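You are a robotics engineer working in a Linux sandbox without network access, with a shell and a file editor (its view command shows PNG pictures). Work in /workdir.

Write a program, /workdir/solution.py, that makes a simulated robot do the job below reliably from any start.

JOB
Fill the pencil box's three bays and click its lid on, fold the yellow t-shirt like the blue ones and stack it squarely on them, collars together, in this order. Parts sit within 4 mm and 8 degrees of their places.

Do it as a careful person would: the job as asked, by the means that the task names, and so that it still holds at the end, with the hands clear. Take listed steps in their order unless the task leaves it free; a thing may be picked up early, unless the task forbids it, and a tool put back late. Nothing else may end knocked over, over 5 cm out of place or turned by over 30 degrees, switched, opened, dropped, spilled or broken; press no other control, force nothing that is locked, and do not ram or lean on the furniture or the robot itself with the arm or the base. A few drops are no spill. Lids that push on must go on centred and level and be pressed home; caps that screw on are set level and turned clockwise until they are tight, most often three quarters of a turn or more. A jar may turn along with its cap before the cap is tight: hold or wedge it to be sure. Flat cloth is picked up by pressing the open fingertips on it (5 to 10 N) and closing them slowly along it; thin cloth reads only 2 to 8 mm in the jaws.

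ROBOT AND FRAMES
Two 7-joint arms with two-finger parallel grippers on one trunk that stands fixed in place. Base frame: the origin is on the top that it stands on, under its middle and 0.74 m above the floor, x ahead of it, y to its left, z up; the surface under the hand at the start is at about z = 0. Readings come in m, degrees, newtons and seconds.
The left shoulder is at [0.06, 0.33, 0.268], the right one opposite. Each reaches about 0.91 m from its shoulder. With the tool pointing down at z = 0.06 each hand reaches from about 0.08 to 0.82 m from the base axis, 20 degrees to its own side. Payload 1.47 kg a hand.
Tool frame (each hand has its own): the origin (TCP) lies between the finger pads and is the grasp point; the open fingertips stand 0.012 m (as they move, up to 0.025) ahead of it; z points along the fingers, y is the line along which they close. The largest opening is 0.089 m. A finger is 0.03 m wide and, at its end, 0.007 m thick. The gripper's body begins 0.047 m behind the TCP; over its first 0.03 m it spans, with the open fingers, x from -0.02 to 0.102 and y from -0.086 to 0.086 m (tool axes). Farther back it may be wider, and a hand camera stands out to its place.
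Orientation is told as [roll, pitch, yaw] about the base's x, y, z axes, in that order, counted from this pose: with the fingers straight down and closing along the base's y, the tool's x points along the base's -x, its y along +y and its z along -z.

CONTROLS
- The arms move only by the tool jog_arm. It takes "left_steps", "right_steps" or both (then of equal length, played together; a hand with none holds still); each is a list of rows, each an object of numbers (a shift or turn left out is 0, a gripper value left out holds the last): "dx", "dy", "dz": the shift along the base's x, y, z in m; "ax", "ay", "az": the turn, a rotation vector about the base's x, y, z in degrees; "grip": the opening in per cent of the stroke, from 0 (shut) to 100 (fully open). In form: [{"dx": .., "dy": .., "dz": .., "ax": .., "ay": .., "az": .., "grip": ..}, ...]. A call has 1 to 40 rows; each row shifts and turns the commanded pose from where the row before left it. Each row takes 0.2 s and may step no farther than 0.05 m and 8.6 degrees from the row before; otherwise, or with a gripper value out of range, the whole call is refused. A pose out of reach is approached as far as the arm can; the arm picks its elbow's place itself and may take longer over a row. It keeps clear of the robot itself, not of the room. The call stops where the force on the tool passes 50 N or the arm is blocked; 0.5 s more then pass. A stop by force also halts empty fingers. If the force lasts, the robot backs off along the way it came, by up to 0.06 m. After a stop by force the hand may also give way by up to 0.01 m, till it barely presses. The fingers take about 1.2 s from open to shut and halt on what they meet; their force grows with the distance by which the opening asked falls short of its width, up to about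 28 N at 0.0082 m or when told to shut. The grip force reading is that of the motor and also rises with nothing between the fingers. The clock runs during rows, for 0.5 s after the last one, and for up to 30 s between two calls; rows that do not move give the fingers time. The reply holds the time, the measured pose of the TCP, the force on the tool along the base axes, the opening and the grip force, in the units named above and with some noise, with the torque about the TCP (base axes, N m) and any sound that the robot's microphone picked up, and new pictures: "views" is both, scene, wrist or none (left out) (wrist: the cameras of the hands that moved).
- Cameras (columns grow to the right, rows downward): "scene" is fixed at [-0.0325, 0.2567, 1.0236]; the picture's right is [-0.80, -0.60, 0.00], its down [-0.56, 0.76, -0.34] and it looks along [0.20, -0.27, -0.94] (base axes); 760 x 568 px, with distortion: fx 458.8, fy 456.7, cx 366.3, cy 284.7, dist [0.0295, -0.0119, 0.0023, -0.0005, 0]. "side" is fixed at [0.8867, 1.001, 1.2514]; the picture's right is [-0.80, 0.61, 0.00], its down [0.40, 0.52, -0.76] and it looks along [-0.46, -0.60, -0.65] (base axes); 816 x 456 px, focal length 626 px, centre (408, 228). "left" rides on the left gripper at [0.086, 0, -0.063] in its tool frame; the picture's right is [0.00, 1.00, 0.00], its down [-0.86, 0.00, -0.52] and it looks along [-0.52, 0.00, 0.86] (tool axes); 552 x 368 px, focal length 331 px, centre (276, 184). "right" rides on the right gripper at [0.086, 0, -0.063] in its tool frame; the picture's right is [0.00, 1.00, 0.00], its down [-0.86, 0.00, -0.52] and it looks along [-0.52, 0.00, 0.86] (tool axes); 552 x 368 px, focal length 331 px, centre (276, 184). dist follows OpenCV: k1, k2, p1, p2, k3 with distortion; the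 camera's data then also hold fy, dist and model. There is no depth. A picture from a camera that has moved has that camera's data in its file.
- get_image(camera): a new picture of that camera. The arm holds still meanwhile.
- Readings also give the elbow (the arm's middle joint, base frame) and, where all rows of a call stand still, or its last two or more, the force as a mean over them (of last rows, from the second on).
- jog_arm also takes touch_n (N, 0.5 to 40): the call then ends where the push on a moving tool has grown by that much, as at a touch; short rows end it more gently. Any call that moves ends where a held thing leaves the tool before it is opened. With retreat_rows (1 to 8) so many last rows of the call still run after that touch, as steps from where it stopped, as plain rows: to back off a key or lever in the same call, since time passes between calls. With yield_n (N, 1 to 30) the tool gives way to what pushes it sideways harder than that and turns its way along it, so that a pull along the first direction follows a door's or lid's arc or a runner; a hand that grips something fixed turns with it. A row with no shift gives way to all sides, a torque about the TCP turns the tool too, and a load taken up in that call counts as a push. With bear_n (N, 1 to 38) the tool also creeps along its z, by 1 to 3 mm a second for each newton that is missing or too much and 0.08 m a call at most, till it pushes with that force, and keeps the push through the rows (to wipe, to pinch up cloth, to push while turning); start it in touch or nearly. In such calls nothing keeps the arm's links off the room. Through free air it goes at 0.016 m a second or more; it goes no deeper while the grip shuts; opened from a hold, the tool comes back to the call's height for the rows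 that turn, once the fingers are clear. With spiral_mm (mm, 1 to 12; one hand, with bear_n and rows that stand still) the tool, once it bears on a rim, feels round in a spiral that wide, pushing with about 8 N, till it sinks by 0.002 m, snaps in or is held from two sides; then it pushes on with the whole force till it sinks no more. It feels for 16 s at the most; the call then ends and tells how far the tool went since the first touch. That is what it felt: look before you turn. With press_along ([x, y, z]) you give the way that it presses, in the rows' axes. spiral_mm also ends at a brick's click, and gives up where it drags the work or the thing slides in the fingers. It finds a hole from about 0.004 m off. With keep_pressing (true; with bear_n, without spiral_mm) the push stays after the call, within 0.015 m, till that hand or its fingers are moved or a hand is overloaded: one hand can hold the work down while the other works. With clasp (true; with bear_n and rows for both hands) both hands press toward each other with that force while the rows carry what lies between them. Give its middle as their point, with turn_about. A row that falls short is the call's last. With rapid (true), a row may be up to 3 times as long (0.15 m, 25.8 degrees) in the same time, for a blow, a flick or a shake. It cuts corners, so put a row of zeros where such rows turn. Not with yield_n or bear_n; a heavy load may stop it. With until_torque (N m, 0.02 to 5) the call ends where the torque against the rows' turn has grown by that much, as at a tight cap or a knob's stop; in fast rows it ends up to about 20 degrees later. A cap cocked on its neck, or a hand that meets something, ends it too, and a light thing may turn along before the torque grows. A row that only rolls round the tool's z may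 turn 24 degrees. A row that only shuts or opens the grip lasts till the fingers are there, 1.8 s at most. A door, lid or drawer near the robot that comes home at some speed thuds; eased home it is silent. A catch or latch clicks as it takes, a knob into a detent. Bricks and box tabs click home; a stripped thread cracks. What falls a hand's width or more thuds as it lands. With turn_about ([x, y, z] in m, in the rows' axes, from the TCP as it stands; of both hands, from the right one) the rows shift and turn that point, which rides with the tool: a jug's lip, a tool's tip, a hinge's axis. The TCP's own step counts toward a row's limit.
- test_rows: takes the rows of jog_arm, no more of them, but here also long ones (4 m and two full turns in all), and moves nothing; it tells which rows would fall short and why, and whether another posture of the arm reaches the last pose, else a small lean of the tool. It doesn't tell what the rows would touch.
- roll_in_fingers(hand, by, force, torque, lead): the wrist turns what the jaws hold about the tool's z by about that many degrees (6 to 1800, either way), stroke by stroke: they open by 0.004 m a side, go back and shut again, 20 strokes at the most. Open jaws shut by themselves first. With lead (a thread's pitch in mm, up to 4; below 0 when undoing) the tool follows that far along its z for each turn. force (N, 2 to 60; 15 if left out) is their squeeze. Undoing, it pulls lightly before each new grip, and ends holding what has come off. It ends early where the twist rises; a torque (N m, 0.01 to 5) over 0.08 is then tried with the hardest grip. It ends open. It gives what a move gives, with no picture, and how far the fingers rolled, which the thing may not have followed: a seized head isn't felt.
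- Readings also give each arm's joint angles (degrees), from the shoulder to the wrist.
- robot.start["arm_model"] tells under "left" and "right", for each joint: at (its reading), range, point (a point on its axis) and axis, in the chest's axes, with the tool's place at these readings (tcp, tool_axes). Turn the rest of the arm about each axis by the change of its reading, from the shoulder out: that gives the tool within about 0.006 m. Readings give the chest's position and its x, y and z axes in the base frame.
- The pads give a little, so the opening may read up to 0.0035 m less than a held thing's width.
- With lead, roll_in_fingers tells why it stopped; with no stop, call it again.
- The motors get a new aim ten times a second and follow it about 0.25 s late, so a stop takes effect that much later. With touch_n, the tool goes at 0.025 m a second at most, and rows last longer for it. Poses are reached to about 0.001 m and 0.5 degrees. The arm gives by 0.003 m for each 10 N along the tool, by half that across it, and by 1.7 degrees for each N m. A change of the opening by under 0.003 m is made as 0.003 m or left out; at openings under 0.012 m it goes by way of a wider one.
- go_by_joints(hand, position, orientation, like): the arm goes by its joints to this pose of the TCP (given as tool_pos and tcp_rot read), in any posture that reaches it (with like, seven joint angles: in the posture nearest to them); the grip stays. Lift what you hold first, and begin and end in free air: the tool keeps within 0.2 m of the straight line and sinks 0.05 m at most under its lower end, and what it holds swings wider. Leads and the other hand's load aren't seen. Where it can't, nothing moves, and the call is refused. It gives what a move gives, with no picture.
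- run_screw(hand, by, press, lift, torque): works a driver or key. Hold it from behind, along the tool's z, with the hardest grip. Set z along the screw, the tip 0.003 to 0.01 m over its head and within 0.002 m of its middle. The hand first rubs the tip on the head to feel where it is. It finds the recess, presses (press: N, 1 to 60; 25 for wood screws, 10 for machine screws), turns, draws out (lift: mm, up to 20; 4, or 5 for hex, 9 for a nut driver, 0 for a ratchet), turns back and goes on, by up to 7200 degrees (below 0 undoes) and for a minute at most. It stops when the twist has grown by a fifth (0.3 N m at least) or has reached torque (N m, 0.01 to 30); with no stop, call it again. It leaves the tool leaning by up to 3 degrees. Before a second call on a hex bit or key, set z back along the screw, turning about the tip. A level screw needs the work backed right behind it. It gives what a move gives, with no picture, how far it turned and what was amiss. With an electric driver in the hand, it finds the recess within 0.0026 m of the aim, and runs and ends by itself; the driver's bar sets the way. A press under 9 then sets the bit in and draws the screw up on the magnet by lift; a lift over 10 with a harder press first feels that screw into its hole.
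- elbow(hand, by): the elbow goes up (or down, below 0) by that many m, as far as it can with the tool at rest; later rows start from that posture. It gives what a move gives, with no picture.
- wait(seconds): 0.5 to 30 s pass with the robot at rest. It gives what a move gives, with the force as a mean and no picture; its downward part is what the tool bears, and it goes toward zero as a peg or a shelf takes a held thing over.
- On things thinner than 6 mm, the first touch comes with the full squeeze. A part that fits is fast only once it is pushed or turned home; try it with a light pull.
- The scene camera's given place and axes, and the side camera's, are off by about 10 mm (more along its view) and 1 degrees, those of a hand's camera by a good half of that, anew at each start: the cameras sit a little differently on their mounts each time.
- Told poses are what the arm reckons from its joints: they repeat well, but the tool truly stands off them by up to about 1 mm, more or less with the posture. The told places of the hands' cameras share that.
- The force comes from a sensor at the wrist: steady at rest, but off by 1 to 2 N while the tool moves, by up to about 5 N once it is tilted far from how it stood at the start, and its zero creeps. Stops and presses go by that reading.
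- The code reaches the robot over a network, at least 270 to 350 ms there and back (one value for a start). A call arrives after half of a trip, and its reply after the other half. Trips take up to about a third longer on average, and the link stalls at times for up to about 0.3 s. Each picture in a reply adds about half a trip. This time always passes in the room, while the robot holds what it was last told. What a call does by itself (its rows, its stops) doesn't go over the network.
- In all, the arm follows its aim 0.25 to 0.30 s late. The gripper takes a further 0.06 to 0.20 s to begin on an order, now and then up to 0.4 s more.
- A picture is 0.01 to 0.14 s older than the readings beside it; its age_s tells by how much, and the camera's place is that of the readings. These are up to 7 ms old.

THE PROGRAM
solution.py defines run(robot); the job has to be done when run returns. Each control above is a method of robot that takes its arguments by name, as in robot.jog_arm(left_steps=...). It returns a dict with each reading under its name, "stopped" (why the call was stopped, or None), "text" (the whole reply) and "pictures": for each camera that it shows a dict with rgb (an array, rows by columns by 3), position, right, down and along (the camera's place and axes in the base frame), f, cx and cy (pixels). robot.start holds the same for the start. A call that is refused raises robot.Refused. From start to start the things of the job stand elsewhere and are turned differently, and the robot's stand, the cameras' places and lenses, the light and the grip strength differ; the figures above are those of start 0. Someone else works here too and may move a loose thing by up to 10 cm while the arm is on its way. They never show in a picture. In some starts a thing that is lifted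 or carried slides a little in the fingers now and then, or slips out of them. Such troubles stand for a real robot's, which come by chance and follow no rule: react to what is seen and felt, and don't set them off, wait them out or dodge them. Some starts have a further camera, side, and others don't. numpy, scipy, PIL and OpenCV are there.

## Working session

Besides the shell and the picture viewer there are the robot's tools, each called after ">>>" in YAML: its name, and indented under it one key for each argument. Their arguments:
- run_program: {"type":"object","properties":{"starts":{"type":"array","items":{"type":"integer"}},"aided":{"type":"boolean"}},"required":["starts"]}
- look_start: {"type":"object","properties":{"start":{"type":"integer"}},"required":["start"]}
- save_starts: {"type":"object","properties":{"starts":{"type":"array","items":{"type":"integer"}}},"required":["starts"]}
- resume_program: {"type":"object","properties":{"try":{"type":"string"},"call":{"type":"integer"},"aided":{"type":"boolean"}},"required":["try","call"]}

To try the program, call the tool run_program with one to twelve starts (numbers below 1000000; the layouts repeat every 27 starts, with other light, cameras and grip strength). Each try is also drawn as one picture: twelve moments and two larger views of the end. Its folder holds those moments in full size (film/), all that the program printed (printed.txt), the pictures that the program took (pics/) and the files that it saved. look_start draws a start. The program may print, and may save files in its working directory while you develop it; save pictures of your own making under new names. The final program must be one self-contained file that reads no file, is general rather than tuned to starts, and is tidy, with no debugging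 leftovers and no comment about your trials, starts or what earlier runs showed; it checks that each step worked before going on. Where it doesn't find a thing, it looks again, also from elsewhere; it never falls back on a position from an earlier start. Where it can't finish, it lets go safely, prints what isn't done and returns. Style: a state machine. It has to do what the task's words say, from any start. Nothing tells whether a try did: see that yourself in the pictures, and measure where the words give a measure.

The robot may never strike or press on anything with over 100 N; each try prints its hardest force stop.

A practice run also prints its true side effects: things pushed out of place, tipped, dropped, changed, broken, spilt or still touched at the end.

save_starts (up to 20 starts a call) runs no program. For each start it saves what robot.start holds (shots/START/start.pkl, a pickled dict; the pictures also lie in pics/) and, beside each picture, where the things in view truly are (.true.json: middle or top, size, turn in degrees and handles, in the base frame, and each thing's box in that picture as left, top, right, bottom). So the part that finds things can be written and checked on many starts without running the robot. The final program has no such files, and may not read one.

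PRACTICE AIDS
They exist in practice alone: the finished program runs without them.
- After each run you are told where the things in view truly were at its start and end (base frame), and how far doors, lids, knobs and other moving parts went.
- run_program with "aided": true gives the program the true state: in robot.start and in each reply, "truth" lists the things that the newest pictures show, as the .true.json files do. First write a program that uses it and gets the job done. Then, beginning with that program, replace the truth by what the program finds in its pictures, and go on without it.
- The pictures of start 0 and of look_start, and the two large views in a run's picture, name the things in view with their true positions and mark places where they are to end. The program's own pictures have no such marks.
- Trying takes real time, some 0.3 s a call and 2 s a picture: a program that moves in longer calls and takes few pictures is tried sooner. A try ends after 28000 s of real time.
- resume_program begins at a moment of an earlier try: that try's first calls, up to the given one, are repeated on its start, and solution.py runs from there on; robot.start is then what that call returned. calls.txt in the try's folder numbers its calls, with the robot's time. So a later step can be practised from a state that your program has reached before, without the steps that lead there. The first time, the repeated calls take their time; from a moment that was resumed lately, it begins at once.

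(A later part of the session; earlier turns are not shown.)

>>> run_program:
  starts: [1,2,4,7,5,6,0,3,8,12,13,26]
  aided: true

```text
start 1: the program ran to its end; ended at 330 s after 137 calls; force stops 0; side effects: none; picture: runs/019_start1/film.png
truly, at the start (base frame, m): pencil box middle [0.292, 0.092, 0.007], turned 159.0 degrees; flat highlighter middle [0.244, -0.025, 0.014], turned 135.0 degrees; small glue stick middle [0.234, -0.085, 0.016], turned 135.0 degrees; school eraser middle [0.393, -0.113, 0.008], turned -132.0 degrees; pencil box lid middle [0.166, -0.102, 0.019], turned 135.0 degrees; yellow t-shirt middle [-0.073, 0.165, 0.032], its own corners (two of the hem, then the upper outer ends) [[-0.01, 0.213, 0.001], [-0.065, 0.166, 0.001], [-0.169, 0.219, 0.001], [0.015, 0.132, 0.001]], the middle of its top edge [-0.155, 0.137, 0.005], 21% lying open; school things board middle [0.202, -0.067, 0.006], turned 135.0 degrees
truly, at the end (base frame, m): pencil box middle [0.292, 0.092, 0.007], turned 159.0 degrees; flat highlighter middle [0.244, -0.025, 0.014], turned 135.0 degrees; small glue stick middle [0.234, -0.085, 0.016], turned 135.0 degrees; school eraser middle [0.393, -0.113, 0.008], turned -132.0 degrees; pencil box lid middle [0.166, -0.102, 0.019], turned 135.0 degrees; yellow t-shirt middle [-0.248, 0.544, 0.06], its own corners (two of the hem, then the upper outer ends) [[-0.342, 0.423, 0.063], [-0.357, 0.482, 0.065], [-0.268, 0.531, 0.061], [-0.282, 0.575, 0.058]], the middle of its top edge [-0.272, 0.506, 0.057], 27% lying open; folded t-shirt middle [-0.275, 0.528, 0.037], turned 137.0 degrees; folded t-shirt middle [-0.279, 0.516, 0.016], turned 135.0 degrees; shirt board middle [-0.275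, 0.521, 0.003], turned 136.0 degrees

start 2: the program ran to its end; ended at 149 s after 55 calls; force stops 0; side effects: none; picture: runs/019_start2/film.png
truly, at the start (base frame, m): pencil box middle [0.315, 0.091, 0.007], turned 128.0 degrees; flat highlighter middle [0.246, -0.029, 0.014], turned 133.0 degrees; small glue stick middle [0.234, -0.088, 0.016], turned 133.0 degrees; school eraser middle [0.186, 0.107, 0.008], turned -40.0 degrees; pencil box lid middle [0.166, -0.104, 0.019], turned 133.0 degrees; yellow t-shirt middle [-0.058, 0.177, 0.032], its own corners (two of the hem, then the upper outer ends) [[-0.001, 0.233, 0.001], [-0.05, 0.179, 0.001], [-0.16, 0.218, 0.001], [0.034, 0.156, 0.001]], the middle of its top edge [-0.136, 0.139, 0.005], 21% lying open; school things board middle [0.203, -0.07, 0.006], turned 133.0 degrees
truly, at the end (base frame, m): pencil box middle [0.315, 0.091, 0.007], turned 128.0 degrees; flat highlighter middle [0.246, -0.029, 0.014], turned 133.0 degrees; small glue stick middle [0.234, -0.088, 0.016], turned 133.0 degrees; school eraser middle [0.186, 0.107, 0.008], turned -40.0 degrees; pencil box lid middle [0.166, -0.104, 0.019], turned 133.0 degrees; yellow t-shirt middle [-0.371, 0.177, 0.005], its own corners (two of the hem, then the upper outer ends) [[-0.642, 0.189, 0.002], [-0.446, 0.43, 0.002], [-0.132, 0.287, 0.01], [-0.412, -0.073, 0.003]], the middle of its top edge [-0.244, 0.087, 0.002], 89% lying open; school things board middle [0.203, -0.07, 0.006], turned 133.0 degrees

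start 4: the program ran to its end; ended at 349 s after 131 calls; force stops 0; side effects: none; picture: runs/019_start4/film.png
truly, at the start (base frame, m): pencil box middle [0.295, 0.096, 0.007], turned 136.0 degrees; flat highlighter middle [0.244, -0.025, 0.014], turned 135.0 degrees; small glue stick middle [0.234, -0.085, 0.016], turned 135.0 degrees; school eraser middle [0.335, -0.057, 0.011], turned -130.0 degrees; pencil box lid middle [0.166, -0.103, 0.019], turned 135.0 degrees; yellow t-shirt middle [-0.043, 0.179, 0.032], its own corners (two of the hem, then the upper outer ends) [[0.013, 0.235, 0.001], [-0.035, 0.181, 0.001], [-0.145, 0.22, 0.001], [0.049, 0.158, 0.001]], the middle of its top edge [-0.121, 0.141, 0.005], 21% lying open; school things board middle [0.202, -0.067, 0.006], turned 135.0 degrees
truly, at the end (base frame, m): pencil box middle [0.295, 0.096, 0.007], turned 136.0 degrees; flat highlighter middle [0.244, -0.025, 0.014], turned 135.0 degrees; small glue stick middle [0.234, -0.085, 0.016], turned 135.0 degrees; school eraser middle [0.335, -0.057, 0.011], turned -130.0 degrees; pencil box lid middle [0.166, -0.103, 0.019], turned 135.0 degrees; yellow t-shirt middle [-0.238, 0.568, 0.062], its own corners (two of the hem, then the upper outer ends) [[-0.306, 0.455, 0.07], [-0.34, 0.51, 0.061], [-0.25, 0.541, 0.063], [-0.232, 0.581, 0.053]], the middle of its top edge [-0.289, 0.533, 0.058], 25% lying open; folded t-shirt middle [-0.263, 0.554, 0.037], turned 131.0 degrees; folded t-shirt middle [-0.271, 0.548, 0.016], turned 128.0 degrees; shirt board middle [-0.264, 0.547, 0.003], turned 129.0 degrees

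start 7: the program ran to its end; ended at 259 s after 96 calls; force stops 0; side effects: none; picture: runs/019_start7/film.png
truly, at the start (base frame, m): pencil box middle [0.327, 0.03, 0.007], turned 148.0 degrees; flat highlighter middle [0.247, -0.021, 0.014], turned 131.0 degrees; small glue stick middle [0.232, -0.08, 0.016], turned 131.0 degrees; school eraser middle [0.138, -0.196, 0.008], turned -161.0 degrees; pencil box lid middle [0.164, -0.093, 0.019], turned 131.0 degrees; yellow t-shirt middle [-0.112, 0.158, 0.032], its own corners (two of the hem, then the upper outer ends) [[-0.043, 0.198, 0.001], [-0.104, 0.158, 0.001], [-0.2, 0.225, 0.001], [-0.029, 0.114, 0.001]], the middle of its top edge [-0.197, 0.142, 0.005], 20% lying open; school things board middle [0.202, -0.06, 0.006], turned 131.0 degrees
truly, at the end (base frame, m): pencil box middle [0.327, 0.03, 0.007], turned 148.0 degrees; flat highlighter middle [0.247, -0.021, 0.014], turned 131.0 degrees; small glue stick middle [0.232, -0.08, 0.016], turned 131.0 degrees; school eraser middle [0.138, -0.196, 0.008], turned -161.0 degrees; pencil box lid middle [0.164, -0.093, 0.019], turned 131.0 degrees; yellow t-shirt middle [-0.374, 0.181, 0.009], its own corners (two of the hem, then the upper outer ends) [[-0.59, 0.271, 0.024], [-0.484, 0.364, 0.014], [-0.297, 0.116, 0.01], [-0.283, 0.152, 0.028]], the middle of its top edge [-0.21, 0.067, 0.003], 46% lying open; folded t-shirt middle [-0.277, 0.513, 0.037], turned 131.0 degrees; folded t-shirt middle [-0.284, 0.506, 0.016], turned 129.0 degrees; shirt board middle [-0.278, 0.506, 0.003], turned 130.0 degrees

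start 5: the program ran to its end; ended at 139 s after 54 calls; force stops 0; side effects: none; picture: runs/019_start5/film.png
truly, at the start (base frame, m): pencil box middle [0.331, 0.006, 0.007], turned 127.0 degrees; flat highlighter middle [0.281, -0.071, 0.014], turned 130.0 degrees; small glue stick middle [0.265, -0.13, 0.016], turned 130.0 degrees; school eraser middle [0.477, -0.009, 0.008], turned 132.0 degrees; pencil box lid middle [0.197, -0.142, 0.019], turned 130.0 degrees; yellow t-shirt middle [-0.071, 0.142, 0.032], its own corners (two of the hem, then the upper outer ends) [[-0.004, 0.185, 0.001], [-0.063, 0.143, 0.001], [-0.162, 0.204, 0.001], [0.015, 0.102, 0.001]], the middle of its top edge [-0.155, 0.121, 0.005], 20% lying open; school things board middle [0.235, -0.109, 0.006], turned 130.0 degrees
truly, at the end (base frame, m): pencil box middle [0.331, 0.006, 0.007], turned 127.0 degrees; flat highlighter middle [0.281, -0.071, 0.014], turned 130.0 degrees; small glue stick middle [0.265, -0.13, 0.016], turned 130.0 degrees; school eraser middle [0.477, -0.009, 0.008], turned 132.0 degrees; pencil box lid middle [0.197, -0.142, 0.019], turned 130.0 degrees; yellow t-shirt middle [-0.372, 0.176, 0.004], its own corners (two of the hem, then the upper outer ends) [[-0.629, 0.191, 0.002], [-0.45, 0.403, 0.002], [-0.14, 0.299, 0.011], [-0.422, -0.077, 0.009]], the middle of its top edge [-0.229, 0.064, 0.007], 92% lying open; school things board middle [0.235, -0.109, 0.006], turned 130.0 degrees

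start 6: the program ran to its end; ended at 128 s after 50 calls; force stops 0; side effects: none; picture: runs/019_start6/film.png
truly, at the start (base frame, m): pencil box middle [0.326, 0.038, 0.007], turned 130.0 degrees; flat highlighter middle [0.15, 0.045, 0.008], turned -108.0 degrees; small glue stick middle [0.269, -0.12, 0.016], turned 135.0 degrees; school eraser middle [0.343, -0.112, 0.014], turned -114.0 degrees; pencil box lid middle [0.202, -0.138, 0.019], turned 135.0 degrees; yellow t-shirt middle [-0.004, 0.153, 0.032], its own corners (two of the hem, then the upper outer ends) [[0.059, 0.202, 0.001], [0.004, 0.154, 0.001], [-0.101, 0.204, 0.001], [0.086, 0.122, 0.001]], the middle of its top edge [-0.085, 0.123, 0.005], 20% lying open; school things board middle [0.237, -0.102, 0.006], turned 135.0 degrees
truly, at the end (base frame, m): pencil box middle [0.326, 0.038, 0.007], turned 130.0 degrees; flat highlighter middle [0.15, 0.045, 0.008], turned -108.0 degrees; small glue stick middle [0.269, -0.12, 0.016], turned 135.0 degrees; school eraser middle [0.343, -0.112, 0.014], turned -114.0 degrees; pencil box lid middle [0.202, -0.138, 0.019], turned 135.0 degrees; yellow t-shirt middle [-0.366, 0.18, 0.005], its own corners (two of the hem, then the upper outer ends) [[-0.642, 0.178, 0.007], [-0.45, 0.416, 0.003], [-0.184, 0.265, 0.003], [-0.398, -0.074, 0.01]], the middle of its top edge [-0.211, 0.073, 0.009], 91% lying open

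start 0: the program ran to its end; ended at 329 s after 136 calls; force stops 0; side effects: none; picture: runs/019_start0/film.png
truly, at the start (base frame, m): pencil box middle [0.347, -0.022, 0.007], turned 134.0 degrees; flat highlighter middle [0.23, -0.311, 0.008], turned -16.0 degrees; small glue stick middle [0.304, -0.155, 0.016], turned 135.0 degrees; school eraser middle [0.422, -0.204, 0.008], turned 176.0 degrees; pencil box lid middle [0.237, -0.173, 0.019], turned 135.0 degrees; yellow t-shirt middle [0.015, 0.129, 0.032], its own corners (two of the hem, then the upper outer ends) [[0.068, 0.188, 0.001], [0.022, 0.131, 0.001], [-0.089, 0.164, 0.001], [0.108, 0.113, 0.001]], the middle of its top edge [-0.061, 0.086, 0.005], 20% lying open; school things board middle [0.272, -0.138, 0.006], turned 135.0 degrees
truly, at the end (base frame, m): pencil box middle [0.347, -0.022, 0.007], turned 134.0 degrees; flat highlighter middle [0.23, -0.311, 0.008], turned -16.0 degrees; small glue stick middle [0.304, -0.155, 0.016], turned 135.0 degrees; school eraser middle [0.422, -0.204, 0.008], turned 176.0 degrees; pencil box lid middle [0.237, -0.173, 0.019], turned 135.0 degrees; yellow t-shirt middle [-0.191, 0.485, 0.061], its own corners (two of the hem, then the upper outer ends) [[-0.238, 0.34, 0.068], [-0.325, 0.415, 0.054], [-0.16, 0.491, 0.061], [-0.181, 0.511, 0.053]], the middle of its top edge [-0.223, 0.447, 0.063], 27% lying open; folded t-shirt middle [-0.208, 0.473, 0.037], turned 140.0 degrees; folded t-shirt middle [-0.211, 0.459, 0.016], turned 137.0 degrees; shirt board middle [-0.208, 0.466, 0.003], turned 139.0 degrees

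start 3: the program ran to its end; ended at 321 s after 131 calls; force stops 0; side effects: none; picture: runs/019_start3/film.png
truly, at the start (base frame, m): pencil box middle [0.405, 0.004, 0.007], turned 144.0 degrees; flat highlighter middle [0.315, -0.085, 0.014], turned 138.0 degrees; small glue stick middle [0.307, -0.146, 0.016], turned 138.0 degrees; school eraser middle [0.216, -0.301, 0.008], turned -61.0 degrees; pencil box lid middle [0.241, -0.167, 0.019], turned 138.0 degrees; yellow t-shirt middle [0.05, 0.131, 0.032], its own corners (two of the hem, then the upper outer ends) [[0.11, 0.182, 0.001], [0.057, 0.132, 0.001], [-0.049, 0.18, 0.001], [0.14, 0.102, 0.001]], the middle of its top edge [-0.031, 0.099, 0.005], 21% lying open; school things board middle [0.274, -0.13, 0.006], turned 138.0 degrees
truly, at the end (base frame, m): pencil box middle [0.405, 0.004, 0.007], turned 144.0 degrees; flat highlighter middle [0.315, -0.085, 0.014], turned 138.0 degrees; small glue stick middle [0.307, -0.146, 0.016], turned 138.0 degrees; school eraser middle [0.216, -0.301, 0.008], turned -61.0 degrees; pencil box lid middle [0.241, -0.167, 0.019], turned 138.0 degrees; yellow t-shirt middle [-0.16, 0.448, 0.06], its own corners (two of the hem, then the upper outer ends) [[-0.249, 0.354, 0.063], [-0.252, 0.369, 0.065], [-0.167, 0.436, 0.058], [-0.203, 0.46, 0.062]], the middle of its top edge [-0.222, 0.431, 0.058], 26% lying open; folded t-shirt middle [-0.197, 0.459, 0.037], turned 117.0 degrees; folded t-shirt middle [-0.202, 0.451, 0.016], turned 114.0 degrees; shirt board middle [-0.199, 0.452, 0.003], turned 116.0 degrees

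start 8: the program ran to its end; ended at 196 s after 72 calls; force stops 0; side effects: none; picture: runs/019_start8/film.png
truly, at the start (base frame, m): pencil box middle [0.372, -0.002, 0.007], turned 123.0 degrees; flat highlighter middle [0.31, -0.092, 0.014], turned 132.0 degrees; small glue stick middle [0.296, -0.151, 0.016], turned 132.0 degrees; school eraser middle [0.453, -0.139, 0.008], turned -69.0 degrees; pencil box lid middle [0.228, -0.165, 0.019], turned 132.0 degrees; yellow t-shirt middle [0.049, 0.165, 0.032], its own corners (two of the hem, then the upper outer ends) [[0.108, 0.219, 0.001], [0.057, 0.167, 0.001], [-0.051, 0.211, 0.001], [0.14, 0.14, 0.001]], the middle of its top edge [-0.03, 0.13, 0.005], 20% lying open; school things board middle [0.265, -0.132, 0.006], turned 132.0 degrees
truly, at the end (base frame, m): pencil box middle [0.372, -0.002, 0.007], turned 123.0 degrees; flat highlighter middle [0.31, -0.092, 0.014], turned 132.0 degrees; small glue stick middle [0.296, -0.151, 0.016], turned 132.0 degrees; school eraser middle [0.453, -0.139, 0.008], turned -69.0 degrees; pencil box lid middle [0.228, -0.165, 0.019], turned 132.0 degrees; yellow t-shirt middle [-0.384, 0.156, 0.006], its own corners (two of the hem, then the upper outer ends) [[-0.644, 0.187, 0.002], [-0.471, 0.376, 0.008], [-0.275, 0.126, 0.02], [-0.428, -0.041, 0.001]], the middle of its top edge [-0.212, 0.061, 0.002], 72% lying open; folded t-shirt middle [-0.214, 0.464, 0.037], turned 150.0 degrees; folded t-shirt middle [-0.212, 0.448, 0.016], turned 147.0 degrees; shirt board middle [-0.213, 0.457, 0.003], turned 149.0 degrees

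start 12: the program ran to its end; ended at 153 s after 63 calls; force stops 0; side effects: none; picture: runs/019_start12/film.png
truly, at the start (base frame, m): pencil box middle [0.257, 0.474, 0.007], turned -124.0 degrees; flat highlighter middle [0.314, 0.384, 0.014], turned -140.0 degrees; small glue stick middle [0.373, 0.369, 0.016], turned -140.0 degrees; school eraser middle [0.117, 0.459, 0.008], turned -4.0 degrees; pencil box lid middle [0.385, 0.3, 0.019], turned -140.0 degrees; yellow t-shirt middle [0.143, 0.033, 0.032], its own corners (two of the hem, then the upper outer ends) [[0.103, 0.102, 0.001], [0.143, 0.041, 0.001], [0.079, -0.056, 0.001], [0.186, 0.118, 0.001]], the middle of its top edge [0.162, -0.052, 0.005], 20% lying open
truly, at the end (base frame, m): pencil box middle [0.257, 0.474, 0.007], turned -124.0 degrees; flat highlighter middle [0.314, 0.384, 0.014], turned -140.0 degrees; small glue stick middle [0.373, 0.369, 0.016], turned -140.0 degrees; school eraser middle [0.117, 0.459, 0.008], turned -4.0 degrees; pencil box lid middle [0.385, 0.3, 0.019], turned -140.0 degrees; yellow t-shirt middle [0.403, 0.069, 0.006], its own corners (two of the hem, then the upper outer ends) [[0.503, 0.296, 0.002], [0.627, 0.026, 0.002], [0.398, -0.187, 0.002], [0.204, 0.223, 0.018]], the middle of its top edge [0.256, 0.007, 0.004], 84% lying open

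start 13: the program ran to its end; ended at 353 s after 149 calls; force stops 0; side effects: none; picture: runs/019_start13/film.png
truly, at the start (base frame, m): pencil box middle [0.199, 0.456, 0.007], turned -115.0 degrees; flat highlighter middle [0.308, 0.385, 0.014], turned -135.0 degrees; small glue stick middle [0.368, 0.375, 0.016], turned -135.0 degrees; school eraser middle [0.346, 0.17, 0.008], turned -163.0 degrees; pencil box lid middle [0.385, 0.308, 0.019], turned -135.0 degrees; yellow t-shirt middle [0.135, 0.065, 0.032], its own corners (two of the hem, then the upper outer ends) [[0.088, 0.13, 0.001], [0.134, 0.073, 0.001], [0.078, -0.029, 0.001], [0.17, 0.153, 0.001]], the middle of its top edge [0.161, -0.018, 0.005], 21% lying open; school things board middle [0.35, 0.343, 0.006], turned -135.0 degrees
truly, at the end (base frame, m): pencil box middle [0.199, 0.456, 0.007], turned -115.0 degrees; flat highlighter middle [0.308, 0.385, 0.014], turned -135.0 degrees; small glue stick middle [0.368, 0.375, 0.016], turned -135.0 degrees; school eraser middle [0.367, 0.175, 0.008], turned -123.0 degrees; pencil box lid middle [0.385, 0.308, 0.019], turned -135.0 degrees; yellow t-shirt middle [-0.258, -0.121, 0.058], its own corners (two of the hem, then the upper outer ends) [[-0.104, -0.184, 0.038], [-0.274, -0.286, 0.032], [-0.251, -0.111, 0.06], [-0.273, -0.104, 0.052]], the middle of its top edge [-0.227, -0.169, 0.054], 32% lying open; school things board middle [0.35, 0.343, 0.006], turned -135.0 degrees; folded t-shirt middle [-0.261, -0.139, 0.037], turned -139.0 degrees; folded t-shirt middle [-0.255, -0.147, 0.016], turned -142.0 degrees; shirt board middle [-0.255, -0.14, 0.003], turned -140.0 degrees

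start 26: the program ran to its end; ended at 164 s after 62 calls; force stops 0; side effects: none; picture: runs/019_start26/film.png
truly, at the start (base frame, m): pencil box middle [0.293, 0.501, 0.007], turned -150.0 degrees; flat highlighter middle [0.204, 0.523, 0.008], turned 40.0 degrees; small glue stick middle [0.438, 0.446, 0.016], turned -135.0 degrees; school eraser middle [0.6, 0.401, 0.008], turned 77.0 degrees; pencil box lid middle [0.456, 0.378, 0.019], turned -135.0 degrees; yellow t-shirt middle [0.208, 0.117, 0.032], its own corners (two of the hem, then the upper outer ends) [[0.156, 0.177, 0.001], [0.207, 0.125, 0.001], [0.159, 0.018, 0.001], [0.236, 0.207, 0.001]], the middle of its top edge [0.24, 0.036, 0.005], 20% lying open
truly, at the end (base frame, m): pencil box middle [0.293, 0.501, 0.007], turned -150.0 degrees; flat highlighter middle [0.204, 0.523, 0.008], turned 40.0 degrees; small glue stick middle [0.438, 0.446, 0.016], turned -135.0 degrees; school eraser middle [0.6, 0.401, 0.008], turned 77.0 degrees; pencil box lid middle [0.456, 0.378, 0.019], turned -135.0 degrees; yellow t-shirt middle [0.399, 0.052, 0.005], its own corners (two of the hem, then the upper outer ends) [[0.51, 0.272, 0.002], [0.649, 0.026, 0.002], [0.421, -0.193, 0.006], [0.191, 0.209, 0.004]], the middle of its top edge [0.255, -0.021, 0.006], 87% lying open; folded t-shirt middle [-0.188, -0.07, 0.037], turned -134.0 degrees
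```

```bash
cd /workdir && for s in 1 2 4 7 5 6 0 3 8 12 13 26; do echo == $s; grep -v '^  #' runs/019_start$s/log.txt | grep -v "shirt {" | grep -v PLANS | grep -v '^    \|^  File\|^$\|PILE (' | cut -c1-200;  grep 'stopped\|refused' runs/019_start$s/log.txt | cut -c1-150; done; rm -f view/a.png;  SEL='slice(3,5)' COLS=6 python3 tools/looks.py view/a.png 320 0.3 019 1 2 4 7 5 6 0 3 8 12 13 26
```

```text
== 1
COLLAR [array([0.29832802, 0.02736366]), array([ 0.30738944, -0.0588636 ])] area 0.102519 cuffs [array([0.27108028, 0.24890725]), array([ 0.30964176, -0.22977638])]
FLAP 0 (0.26, 0.06) [0.03138795 0.02285588] -6.265458205249358 fold 0.30738943825149134
COLLAR [array([0.43023915, 0.05571567]), array([ 0.41315526, -0.03727568])] area 0.140733 cuffs [array([0.33206087, 0.24343761]), array([ 0.32555427, -0.24003309])]
FLAP 0 (0.3, 0.04) [-0.01884281  0.00462065] 0.44703331933432683 fold 0.3984257224743517
SIDE 1 [0.0269498  0.13413603] [0.33288565 0.21456899]
SIDE -1 [ 0.01301649 -0.13068302] [ 0.30234969 -0.22849617]
HALF {(1, 1): array([0.43438662, 0.06928753]), (1, -1): array([ 0.40860584, -0.0898723 ]), (-1, 1): array([0.04246022, 0.10175595]), (-1, -1): array([ 0.02798136, -0.07516666])}
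PACKET (-0.4431, 0.2310, 138.0 deg) [0.24043776 0.16883291] 0.9885436626227343
PACKET (-0.4696, 0.3208, -141.5 deg) [0.24199783 0.17162752] 0.9816175619037556
PACKET (-0.2644, 0.5111, -133.2 deg) [0.25357642 0.1717494 ] 0.9507515656259906
ONPILE [0.00886992 0.01006214] -0.5000000000000198
PACKET (-0.2538, 0.5245, -131.8 deg) [0.25042127 0.16898198] 0.9596215650253768
ONPILE [-0.00817958  0.00870811] 0.9999999999999887
  #9 go_by_joints was refused: it found no way there; nothing moved
  #11 go_by_joints was refused: it found no way there; nothing moved
== 2
COLLAR [array([0.28229773, 0.05597368]), array([ 0.30118616, -0.0611266 ])] area 0.0969705 cuffs [array([0.27717181, 0.23701021]), array([ 0.30305099, -0.22706793])]
FLAP 1 (0.3, 0.04) [0.03527271 0.01825219] -4.245149241449361 fold 0.30118616182978847
COLLAR [array([0.41085324, 0.0399611 ]), array([ 0.3625807 , -0.04122395])] area 0.13206375 cuffs [array([0.32269705, 0.24048476]), array([ 0.33146571, -0.22988861])]
FLAP 1 (0.34, 0.04) [-0.007832    0.00813433] -1.8147840268423803 fold 0.36926081594301335
SETBACK the hands cannot reach the shirt as it lies
Traceback (most recent call last):
<run_path>.Refusal: the hands cannot reach the shirt as it lies
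During handling of the above exception, another exception occurred:
Traceback (most recent call last):
<run_path>.Refusal: the hands cannot reach the shirt as it lies
== 4
COLLAR [array([0.31197731, 0.06692952]), array([ 0.30620121, -0.03950889])] area 0.107388 cuffs [array([0.32130896, 0.24473045]), array([ 0.29990685, -0.2392478 ])]
FLAP 2 (0.34, 0.04) [ 0.01232674 -0.00888928] 0.8168200414190616 fold 0.31197730992855827
COLLAR [array([0.43326327, 0.05626575]), array([ 0.43333456, -0.03978108])] area 0.14890275 cuffs [array([0.32792742, 0.26210273]), array([ 0.33884074, -0.2385043 ])]
FLAP 2 (0.26, 0.06) [-0.02198195  0.000114  ] -0.6125725247307151 fold 0.41271014965307484
SIDE 1 [0.0191253  0.13451032] [0.33022252 0.23397634]
SIDE -1 [ 0.02089725 -0.13030503] [ 0.32600753 -0.2260725 ]
HALF {(1, 1): array([0.42868483, 0.06427513]), (1, -1): array([ 0.41261117, -0.08444571]), (-1, 1): array([0.02251174, 0.08271196]), (-1, -1): array([ 0.01833929, -0.08145591])}
PACKET (-0.4558, 0.2237, 142.2 deg) [0.22014981 0.17353698] 0.9745804243257757
PACKET (-0.4695, 0.3692, -138.0 deg) [0.22122188 0.17393995] 0.9775509708260002
PACKET (-0.2629, 0.5536, -142.0 deg) [0.23592273 0.16290161] 0.9836090040603358
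ONPILE [ 0.00942024 -0.0053616 ] -4.000000000000005
PACKET (-0.2582, 0.5493, -142.2 deg) [0.23617046 0.16274921] 0.981858260244255
ONPILE [0.00879973 0.00098966] -4.250000000000015
== 7
COLLAR [array([0.28826889, 0.03792888]), array([ 0.29643095, -0.06344484])] area 0.09760275 cuffs [array([0.25005638, 0.22914814]), array([ 0.27940054, -0.23565173])]
FLAP 3 (0.26, 0.06) [0.05934102 0.02372324] -4.8111398293872965 fold 0.2964309530663467
COLLAR [array([0.42742803, 0.05504227]), array([ 0.42628741, -0.04608734])] area 0.14211675000000001 cuffs [array([0.31719512, 0.24326344]), array([ 0.31860762, -0.24103942])]
FLAP 3 (0.3, 0.04) [-0.01517701  0.00278051] 2.907065805825176 fold 0.41217556503262304
SIDE 1 [0.02261747 0.12517957] [0.31754906 0.21803135]
SETBACK no free way for the right arm
SIDE 1 [0.02261747 0.12517957] [0.31754906 0.21803135]
SIDE -1 [ 0.00645034 -0.13087734] [ 0.30233309 -0.23032575]
HALF {(1, 1): array([0.41311732, 0.04715695]), (1, -1): array([ 0.41351451, -0.0684981 ]), (-1, 1): array([-0.00891189,  0.07123177]), (-1, -1): array([-0.00568807, -0.09141541])}
SETBACK the hands cannot reach the shirt as it lies
HALF {(1, 1): array([0.41836944, 0.05829125]), (1, -1): array([ 0.41976828, -0.05860419]), (-1, 1): array([-0.00121042,  0.08347038]), (-1, -1): array([ 0.00183868, -0.08125577])}
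Traceback (most recent call last):
<run_path>.Refusal: the hands cannot reach the shirt as it lies
During handling of the above exception, another exception occurred:
Traceback (most recent call last):
<run_path>.Refusal: the hands cannot reach the shirt as it lies
== 5
COLLAR [array([0.28992372, 0.06346077]), array([ 0.29506335, -0.06223761])] area 0.09826425 cuffs [array([0.26059109, 0.24587951]), array([ 0.29054807, -0.22454245])]
FLAP 4 (0.3, 0.04) [0.0316976 0.0164465] -4.534711891401237 fold 0.2956732972129375
COLLAR [array([0.4100068 , 0.04782901]), array([ 0.40087354, -0.03442416])] area 0.13592025 cuffs [array([0.30958793, 0.24466219]), array([ 0.31532095, -0.23681302])]
FLAP 4 (0.34, 0.04) [-0.00731864  0.00272898] -0.1951182732523139 fold 0.38331374907194
SETBACK the hands cannot reach the shirt as it lies
Traceback (most recent call last):
<run_path>.Refusal: the hands cannot reach the shirt as it lies
During handling of the above exception, another exception occurred:
Traceback (most recent call last):
<run_path>.Refusal: the hands cannot reach the shirt as it lies
== 6
COLLAR [array([0.30002685, 0.05878836]), array([ 0.29955223, -0.05184516])] area 0.09873225000000001 cuffs [array([0.26336749, 0.23628791]), array([ 0.28803741, -0.23288013])]
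FLAP 5 (0.34, 0.04) [0.04918379 0.0130196 ] -3.3554925087190157 fold 0.30012686510382314
COLLAR [array([0.42755312, 0.05234222]), array([ 0.40548274, -0.02565072])] area 0.136854 cuffs [array([0.3457597 , 0.20207644]), array([ 0.3353823, -0.2385079])]
FLAP 5 (0.26, 0.06) [-0.01480285  0.00269751] 1.791404331073957 fold 0.39733849055487885
SETBACK the hands cannot reach the shirt as it lies
Traceback (most recent call last):
<run_path>.Refusal: the hands cannot reach the shirt as it lies
During handling of the above exception, another exception occurred:
Traceback (most recent call last):
<run_path>.Refusal: the hands cannot reach the shirt as it lies
== 0
COLLAR [array([0.29813149, 0.05851617]), array([ 0.29567141, -0.0511205 ])] area 0.09844875 cuffs [array([0.25859032, 0.2325298 ]), array([ 0.26869632, -0.23808933])]
FLAP 6 (0.26, 0.06) [0.03856391 0.01297802] -1.7208407548929576 fold 0.2981314888144535
COLLAR [array([0.41925919, 0.05986359]), array([ 0.41768517, -0.04484563])] area 0.13875525 cuffs [array([0.31364573, 0.24143534]), array([ 0.31395553, -0.23826916])]
FLAP 6 (0.3, 0.04) [-0.00820508  0.00427127] 0.8702694908983276 fold 0.4033772454581647
SIDE 1 [0.01494438 0.12530837] [0.3161261  0.21384321]
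SIDE -1 [ 0.00761524 -0.13536161] [ 0.30567924 -0.22229669]
HALF {(1, 1): array([0.40656691, 0.05813019]), (1, -1): array([ 0.38334261, -0.09068222]), (-1, 1): array([0.00162469, 0.1116657 ]), (-1, -1): array([ 0.0052602 , -0.07139654])}
PACKET (-0.4537, 0.2541, 145.2 deg) [0.23184998 0.17525965] 0.9632032641269304
PACKET (-0.3953, 0.2576, -147.5 deg) [0.23474227 0.17487487] 0.9635139222385447
PACKET (-0.2100, 0.4661, -137.0 deg) [0.2402289  0.16582649] 0.9504644222976444
ONPILE [0.00555747 0.0014511 ] -7.999999999999986
PACKET (-0.2104, 0.4677, -136.5 deg) [0.24158992 0.1649264 ] 0.9565359786479433
ONPILE [0.0045415  0.00018745] -7.499999999999991
== 3
COLLAR [array([0.30292982, 0.04710644]), array([ 0.30424352, -0.06958771])] area 0.1025235 cuffs [array([0.28485724, 0.23433526]), array([ 0.29589493, -0.23744718])]
FLAP 7 (0.3, 0.04) [0.01648857 0.00405132] -0.8094663513945267 fold 0.30424352406458094
COLLAR [array([0.42466804, 0.04955797]), array([ 0.4181594 , -0.04377015])] area 0.14265675 cuffs [array([0.31674988, 0.24440707]), array([ 0.32180074, -0.24457605])]
FLAP 7 (0.34, 0.04) [-0.01470915 -0.00166328] 0.2832527248764178 fold 0.40115568523929673
SIDE 1 [0.01608614 0.13388212] [0.31575795 0.22038793]
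SIDE -1 [ 0.0116577  -0.12911441] [ 0.3059621 -0.2217748]
HALF {(1, 1): array([0.4120134 , 0.07957367]), (1, -1): array([ 0.38996923, -0.086568  ]), (-1, 1): array([0.00581245, 0.07975944]), (-1, -1): array([ 0.01079224, -0.07745443])}
PACKET (-0.4723, 0.2422, 133.7 deg) [0.22440631 0.17058574] 0.967639749139945
PACKET (-0.4508, 0.3336, -159.5 deg) [0.22576054 0.17039854] 0.9717237703739477
PACKET (-0.1739, 0.4192, -138.0 deg) [0.23176258 0.17324341] 0.9047892540795608
ONPILE [-0.00033875  0.04295691] 15.500000000000004
PACKET (-0.1759, 0.4314, -141.8 deg) [0.23623854 0.1739243 ] 0.905582928467494
ONPILE [-0.00397671  0.03118702] 11.749999999999982
== 8
COLLAR [array([0.2993088 , 0.04793723]), array([ 0.29969849, -0.05084586])] area 0.09985725000000001 cuffs [array([0.24471785, 0.23119205]), array([ 0.28495702, -0.24020514])]
FLAP 8 (0.34, 0.04) [0.04976826 0.0182621 ] -5.148569721593662 fold 0.3007537710003076
COLLAR [array([0.41621725, 0.05152634]), array([ 0.41470763, -0.05047352])] area 0.13397175 cuffs [array([0.3328523 , 0.21665745]), array([ 0.30870452, -0.21511811])]
FLAP 8 (0.26, 0.06) [-0.00525357 -0.00144756] 1.893153705019927 fold 0.4009012028807932
SIDE 1 [0.02279038 0.12760518] [0.32631473 0.19531666]
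SETBACK no free way for the right arm
Traceback (most recent call last):
<run_path>.Refusal: no free way for the right arm
During handling of the above exception, another exception occurred:
Traceback (most recent call last):
<run_path>.Refusal: no free way for the right arm
== 12
COLLAR [array([0.28557534, 0.04826674]), array([ 0.28853536, -0.03895418])] area 0.0952335 cuffs [array([0.2482059 , 0.24029219]), array([ 0.26217752, -0.23069167])]
FLAP 9 (0.26, 0.06) [0.05108181 0.00219386] -3.1760480577043735 fold 0.28861113529012894
COLLAR [array([0.37670908, 0.02312072]), array([ 0.35579885, -0.02675675])] area 0.1223955 cuffs [array([0.310624  , 0.23370386]), array([ 0.31313536, -0.23117563])]
FLAP 9 (0.3, 0.04) [-0.01667819  0.01008174] -4.075175365397904 fold 0.36880215787428783
COLLAR [array([0.37557658, 0.02842112]), array([ 0.35874734, -0.01993203])] area 0.12384 cuffs [array([0.29919902, 0.23880818]), array([ 0.30640678, -0.23489008])]
== 13
COLLAR [array([0.27627735, 0.03891037]), array([ 0.28044787, -0.04490554])] area 0.092466 cuffs [array([0.20868481, 0.22877414]), array([ 0.26761111, -0.2422611 ])]
FLAP 10 (0.3, 0.04) [0.07956688 0.01787885] -3.9929171538405686 fold 0.2804478695739688
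COLLAR [array([0.4000169 , 0.04538222]), array([ 0.39182001, -0.04549028])] area 0.13173975000000002 cuffs [array([0.31402279, 0.22843962]), array([ 0.30337957, -0.24529841])]
FLAP 10 (0.34, 0.04) [-0.00761712 -0.00618101] 2.561823619081713 fold 0.3799096057646705
COLLAR [array([0.41066213, 0.05199763]), array([ 0.41148483, -0.04736193])] area 0.13798575 cuffs [array([0.30944092, 0.24318934]), array([ 0.31195387, -0.24080466])]
SIDE 1 [0.01087162 0.12105278] [0.30705141 0.21976367]
SIDE -1 [ 0.00386597 -0.13337128] [ 0.29484754 -0.22361657]
HALF {(1, 1): array([0.3830435 , 0.09432727]), (1, -1): array([ 0.38135984, -0.0741057 ]), (-1, 1): array([0.00527699, 0.11669837]), (-1, -1): array([-0.0300055 , -0.08805428])}
PACKET (0.4940, 0.0955, 22.0 deg) [0.2315175  0.21170055] 0.9230473504081852
PACKET (0.2792, -0.1012, 15.7 deg) [0.23410119 0.20982085] 0.926809607264507
PACKET (-0.2514, -0.1416, -49.0 deg) [0.22942437 0.20494331] 0.9050438703420148
ONPILE [0.00871022 0.00835572] 0.4999999999999689
PACKET (-0.2496, -0.1395, -51.3 deg) [0.23275095 0.20370696] 0.9105732809702881
ONPILE [0.00830349 0.01115795] -1.7500000000000437
== 26
COLLAR [array([0.27777714, 0.04946879]), array([ 0.28269902, -0.05640861])] area 0.094833 cuffs [array([0.20670056, 0.23123958]), array([ 0.26787206, -0.23894261])]
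FLAP 11 (0.34, 0.04) [0.07395532 0.01748767] -5.733890463040175 fold 0.2826990185130136
COLLAR [array([0.40793095, 0.04924418]), array([ 0.36923271, -0.05428212])] area 0.13095 cuffs [array([0.31028453, 0.2380971 ]), array([ 0.3309471 , -0.23298708])]
FLAP 11 (0.26, 0.06) [-0.01505203  0.00020312] -1.7040151118884472 fold 0.3680077248372135
COLLAR [array([0.40415788, 0.04329238]), array([ 0.3641606 , -0.04921015])] area 0.12946275000000002 cuffs [array([0.3043286 , 0.22768087]), array([ 0.31225913, -0.23877343])]
```

View /workdir/view/a.png

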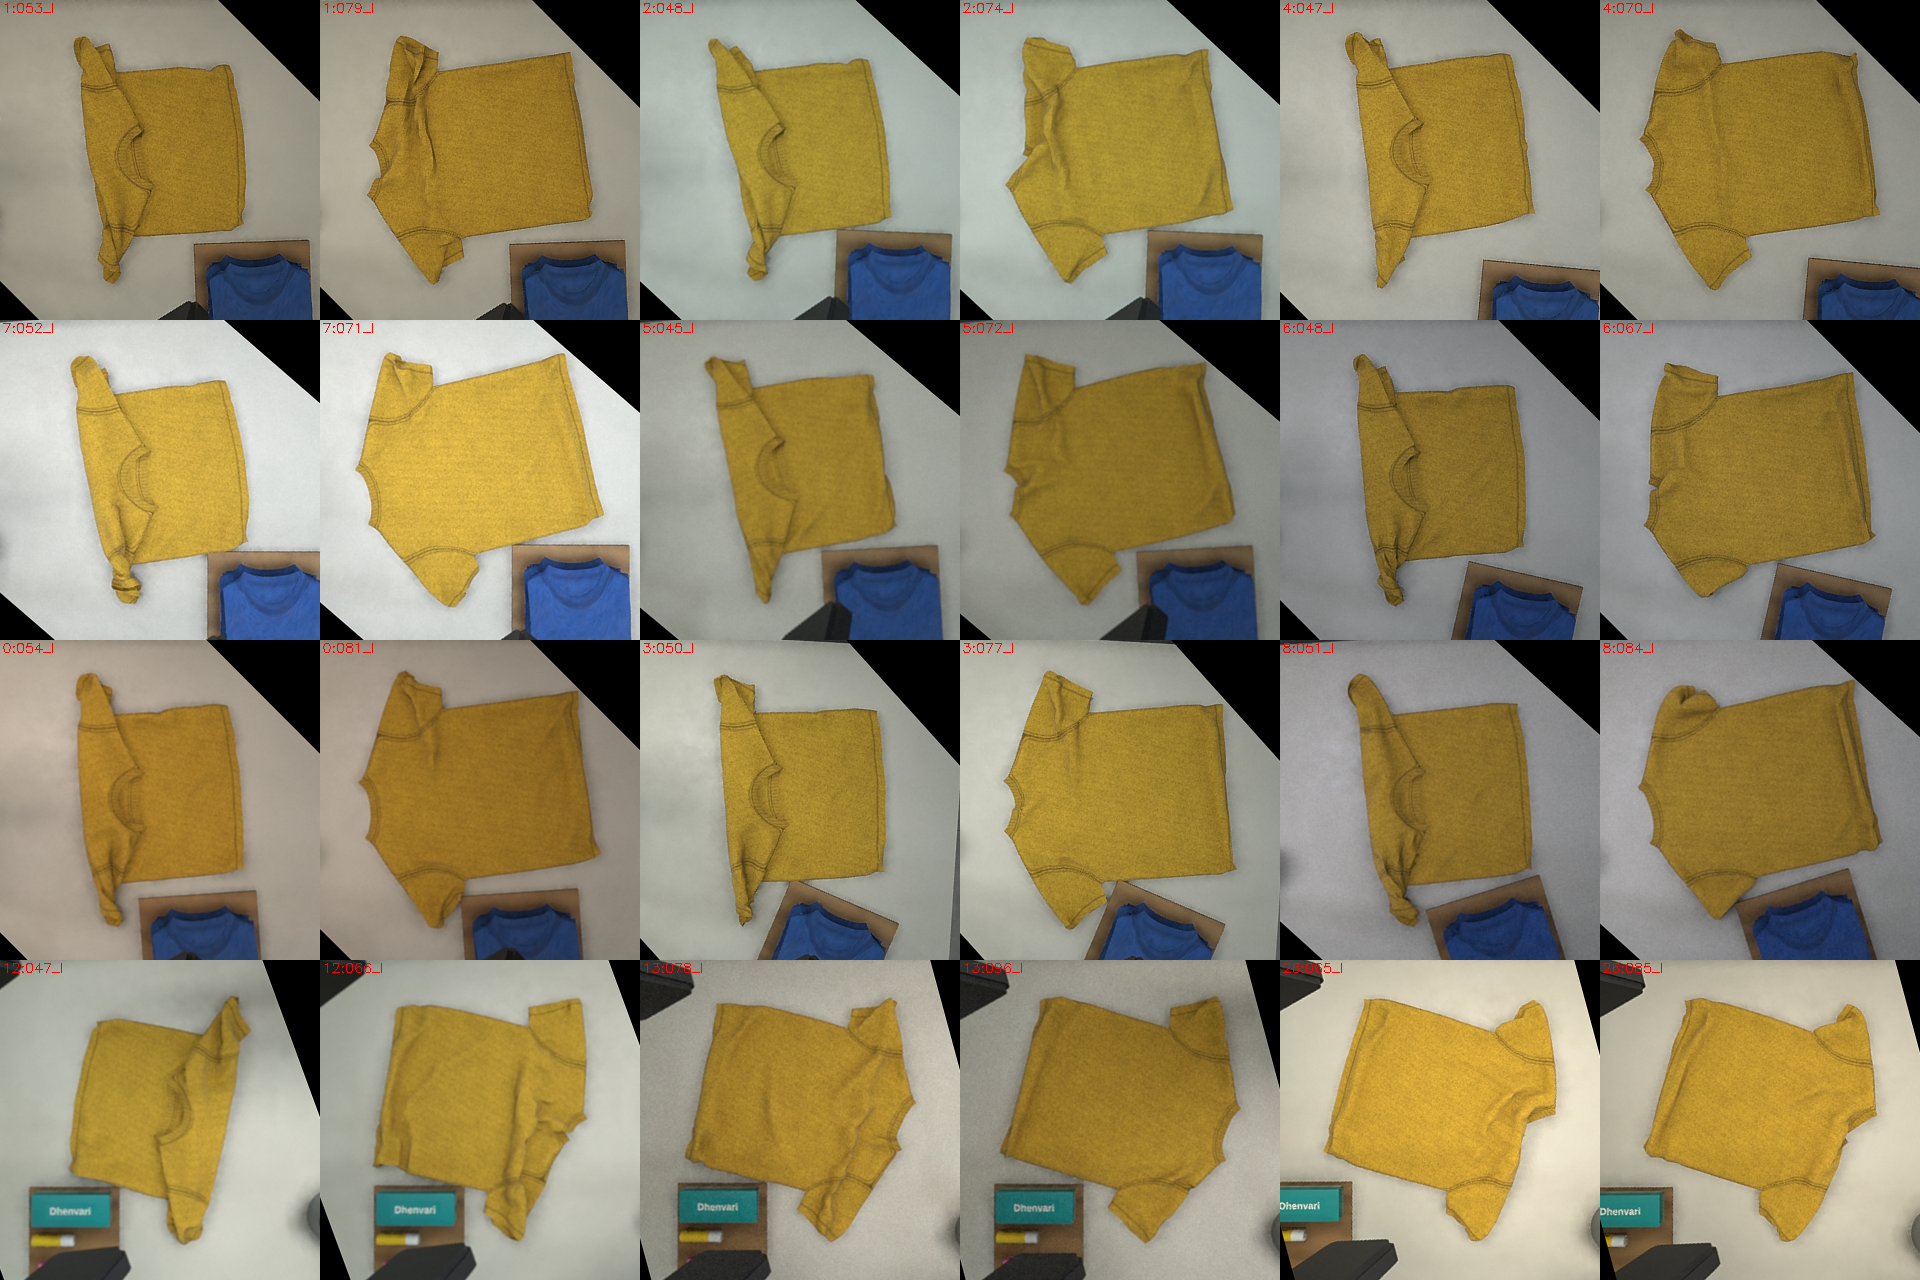

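```bash
cd /workdir && rm -f view/a.png;  SEL='slice(-6,None)' python3 tools/looks.py view/a.png 310 0.25 019 1 4 0 3 13; for s in 1 4 0 3 13; do grep "shirt {" runs/019_start$s/log.txt | tail -1; done
```

```text
    shirt {'centre': [-0.248, 0.544, 0.06], 'top_z': 0.089, 'own_corners': [[-0.342, 0.423, 0.063], [-0.357, 0.482, 0.065], [-0.268, 0.531, 0.061], [-0.282, 0.575, 0.058]], 'lies_open': 0.27, 'neck': [-0.272, 0.506, 0.057]}
    shirt {'centre': [-0.238, 0.568, 0.062], 'top_z': 0.091, 'own_corners': [[-0.306, 0.455, 0.07], [-0.34, 0.51, 0.061], [-0.25, 0.541, 0.063], [-0.232, 0.581, 0.053]], 'lies_open': 0.25, 'neck': [-0.289, 0.533, 0.058]}
    shirt {'centre': [-0.191, 0.485, 0.061], 'top_z': 0.086, 'own_corners': [[-0.238, 0.34, 0.068], [-0.325, 0.415, 0.054], [-0.16, 0.491, 0.061], [-0.181, 0.511, 0.053]], 'lies_open': 0.27, 'neck': [-0.223, 0.447, 0.063]}
    shirt {'centre': [-0.16, 0.448, 0.06], 'top_z': 0.09, 'own_corners': [[-0.249, 0.354, 0.063], [-0.252, 0.369, 0.065], [-0.167, 0.436, 0.058], [-0.203, 0.46, 0.062]], 'lies_open': 0.26, 'neck': [-0.222, 0.431, 0.058]}
    shirt {'centre': [-0.258, -0.121, 0.058], 'top_z': 0.093, 'own_corners': [[-0.104, -0.184, 0.038], [-0.274, -0.286, 0.032], [-0.251, -0.111, 0.06], [-0.273, -0.104, 0.052]], 'lies_open': 0.32, 'neck': [-0.227, -0.169, 0.054]}
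```

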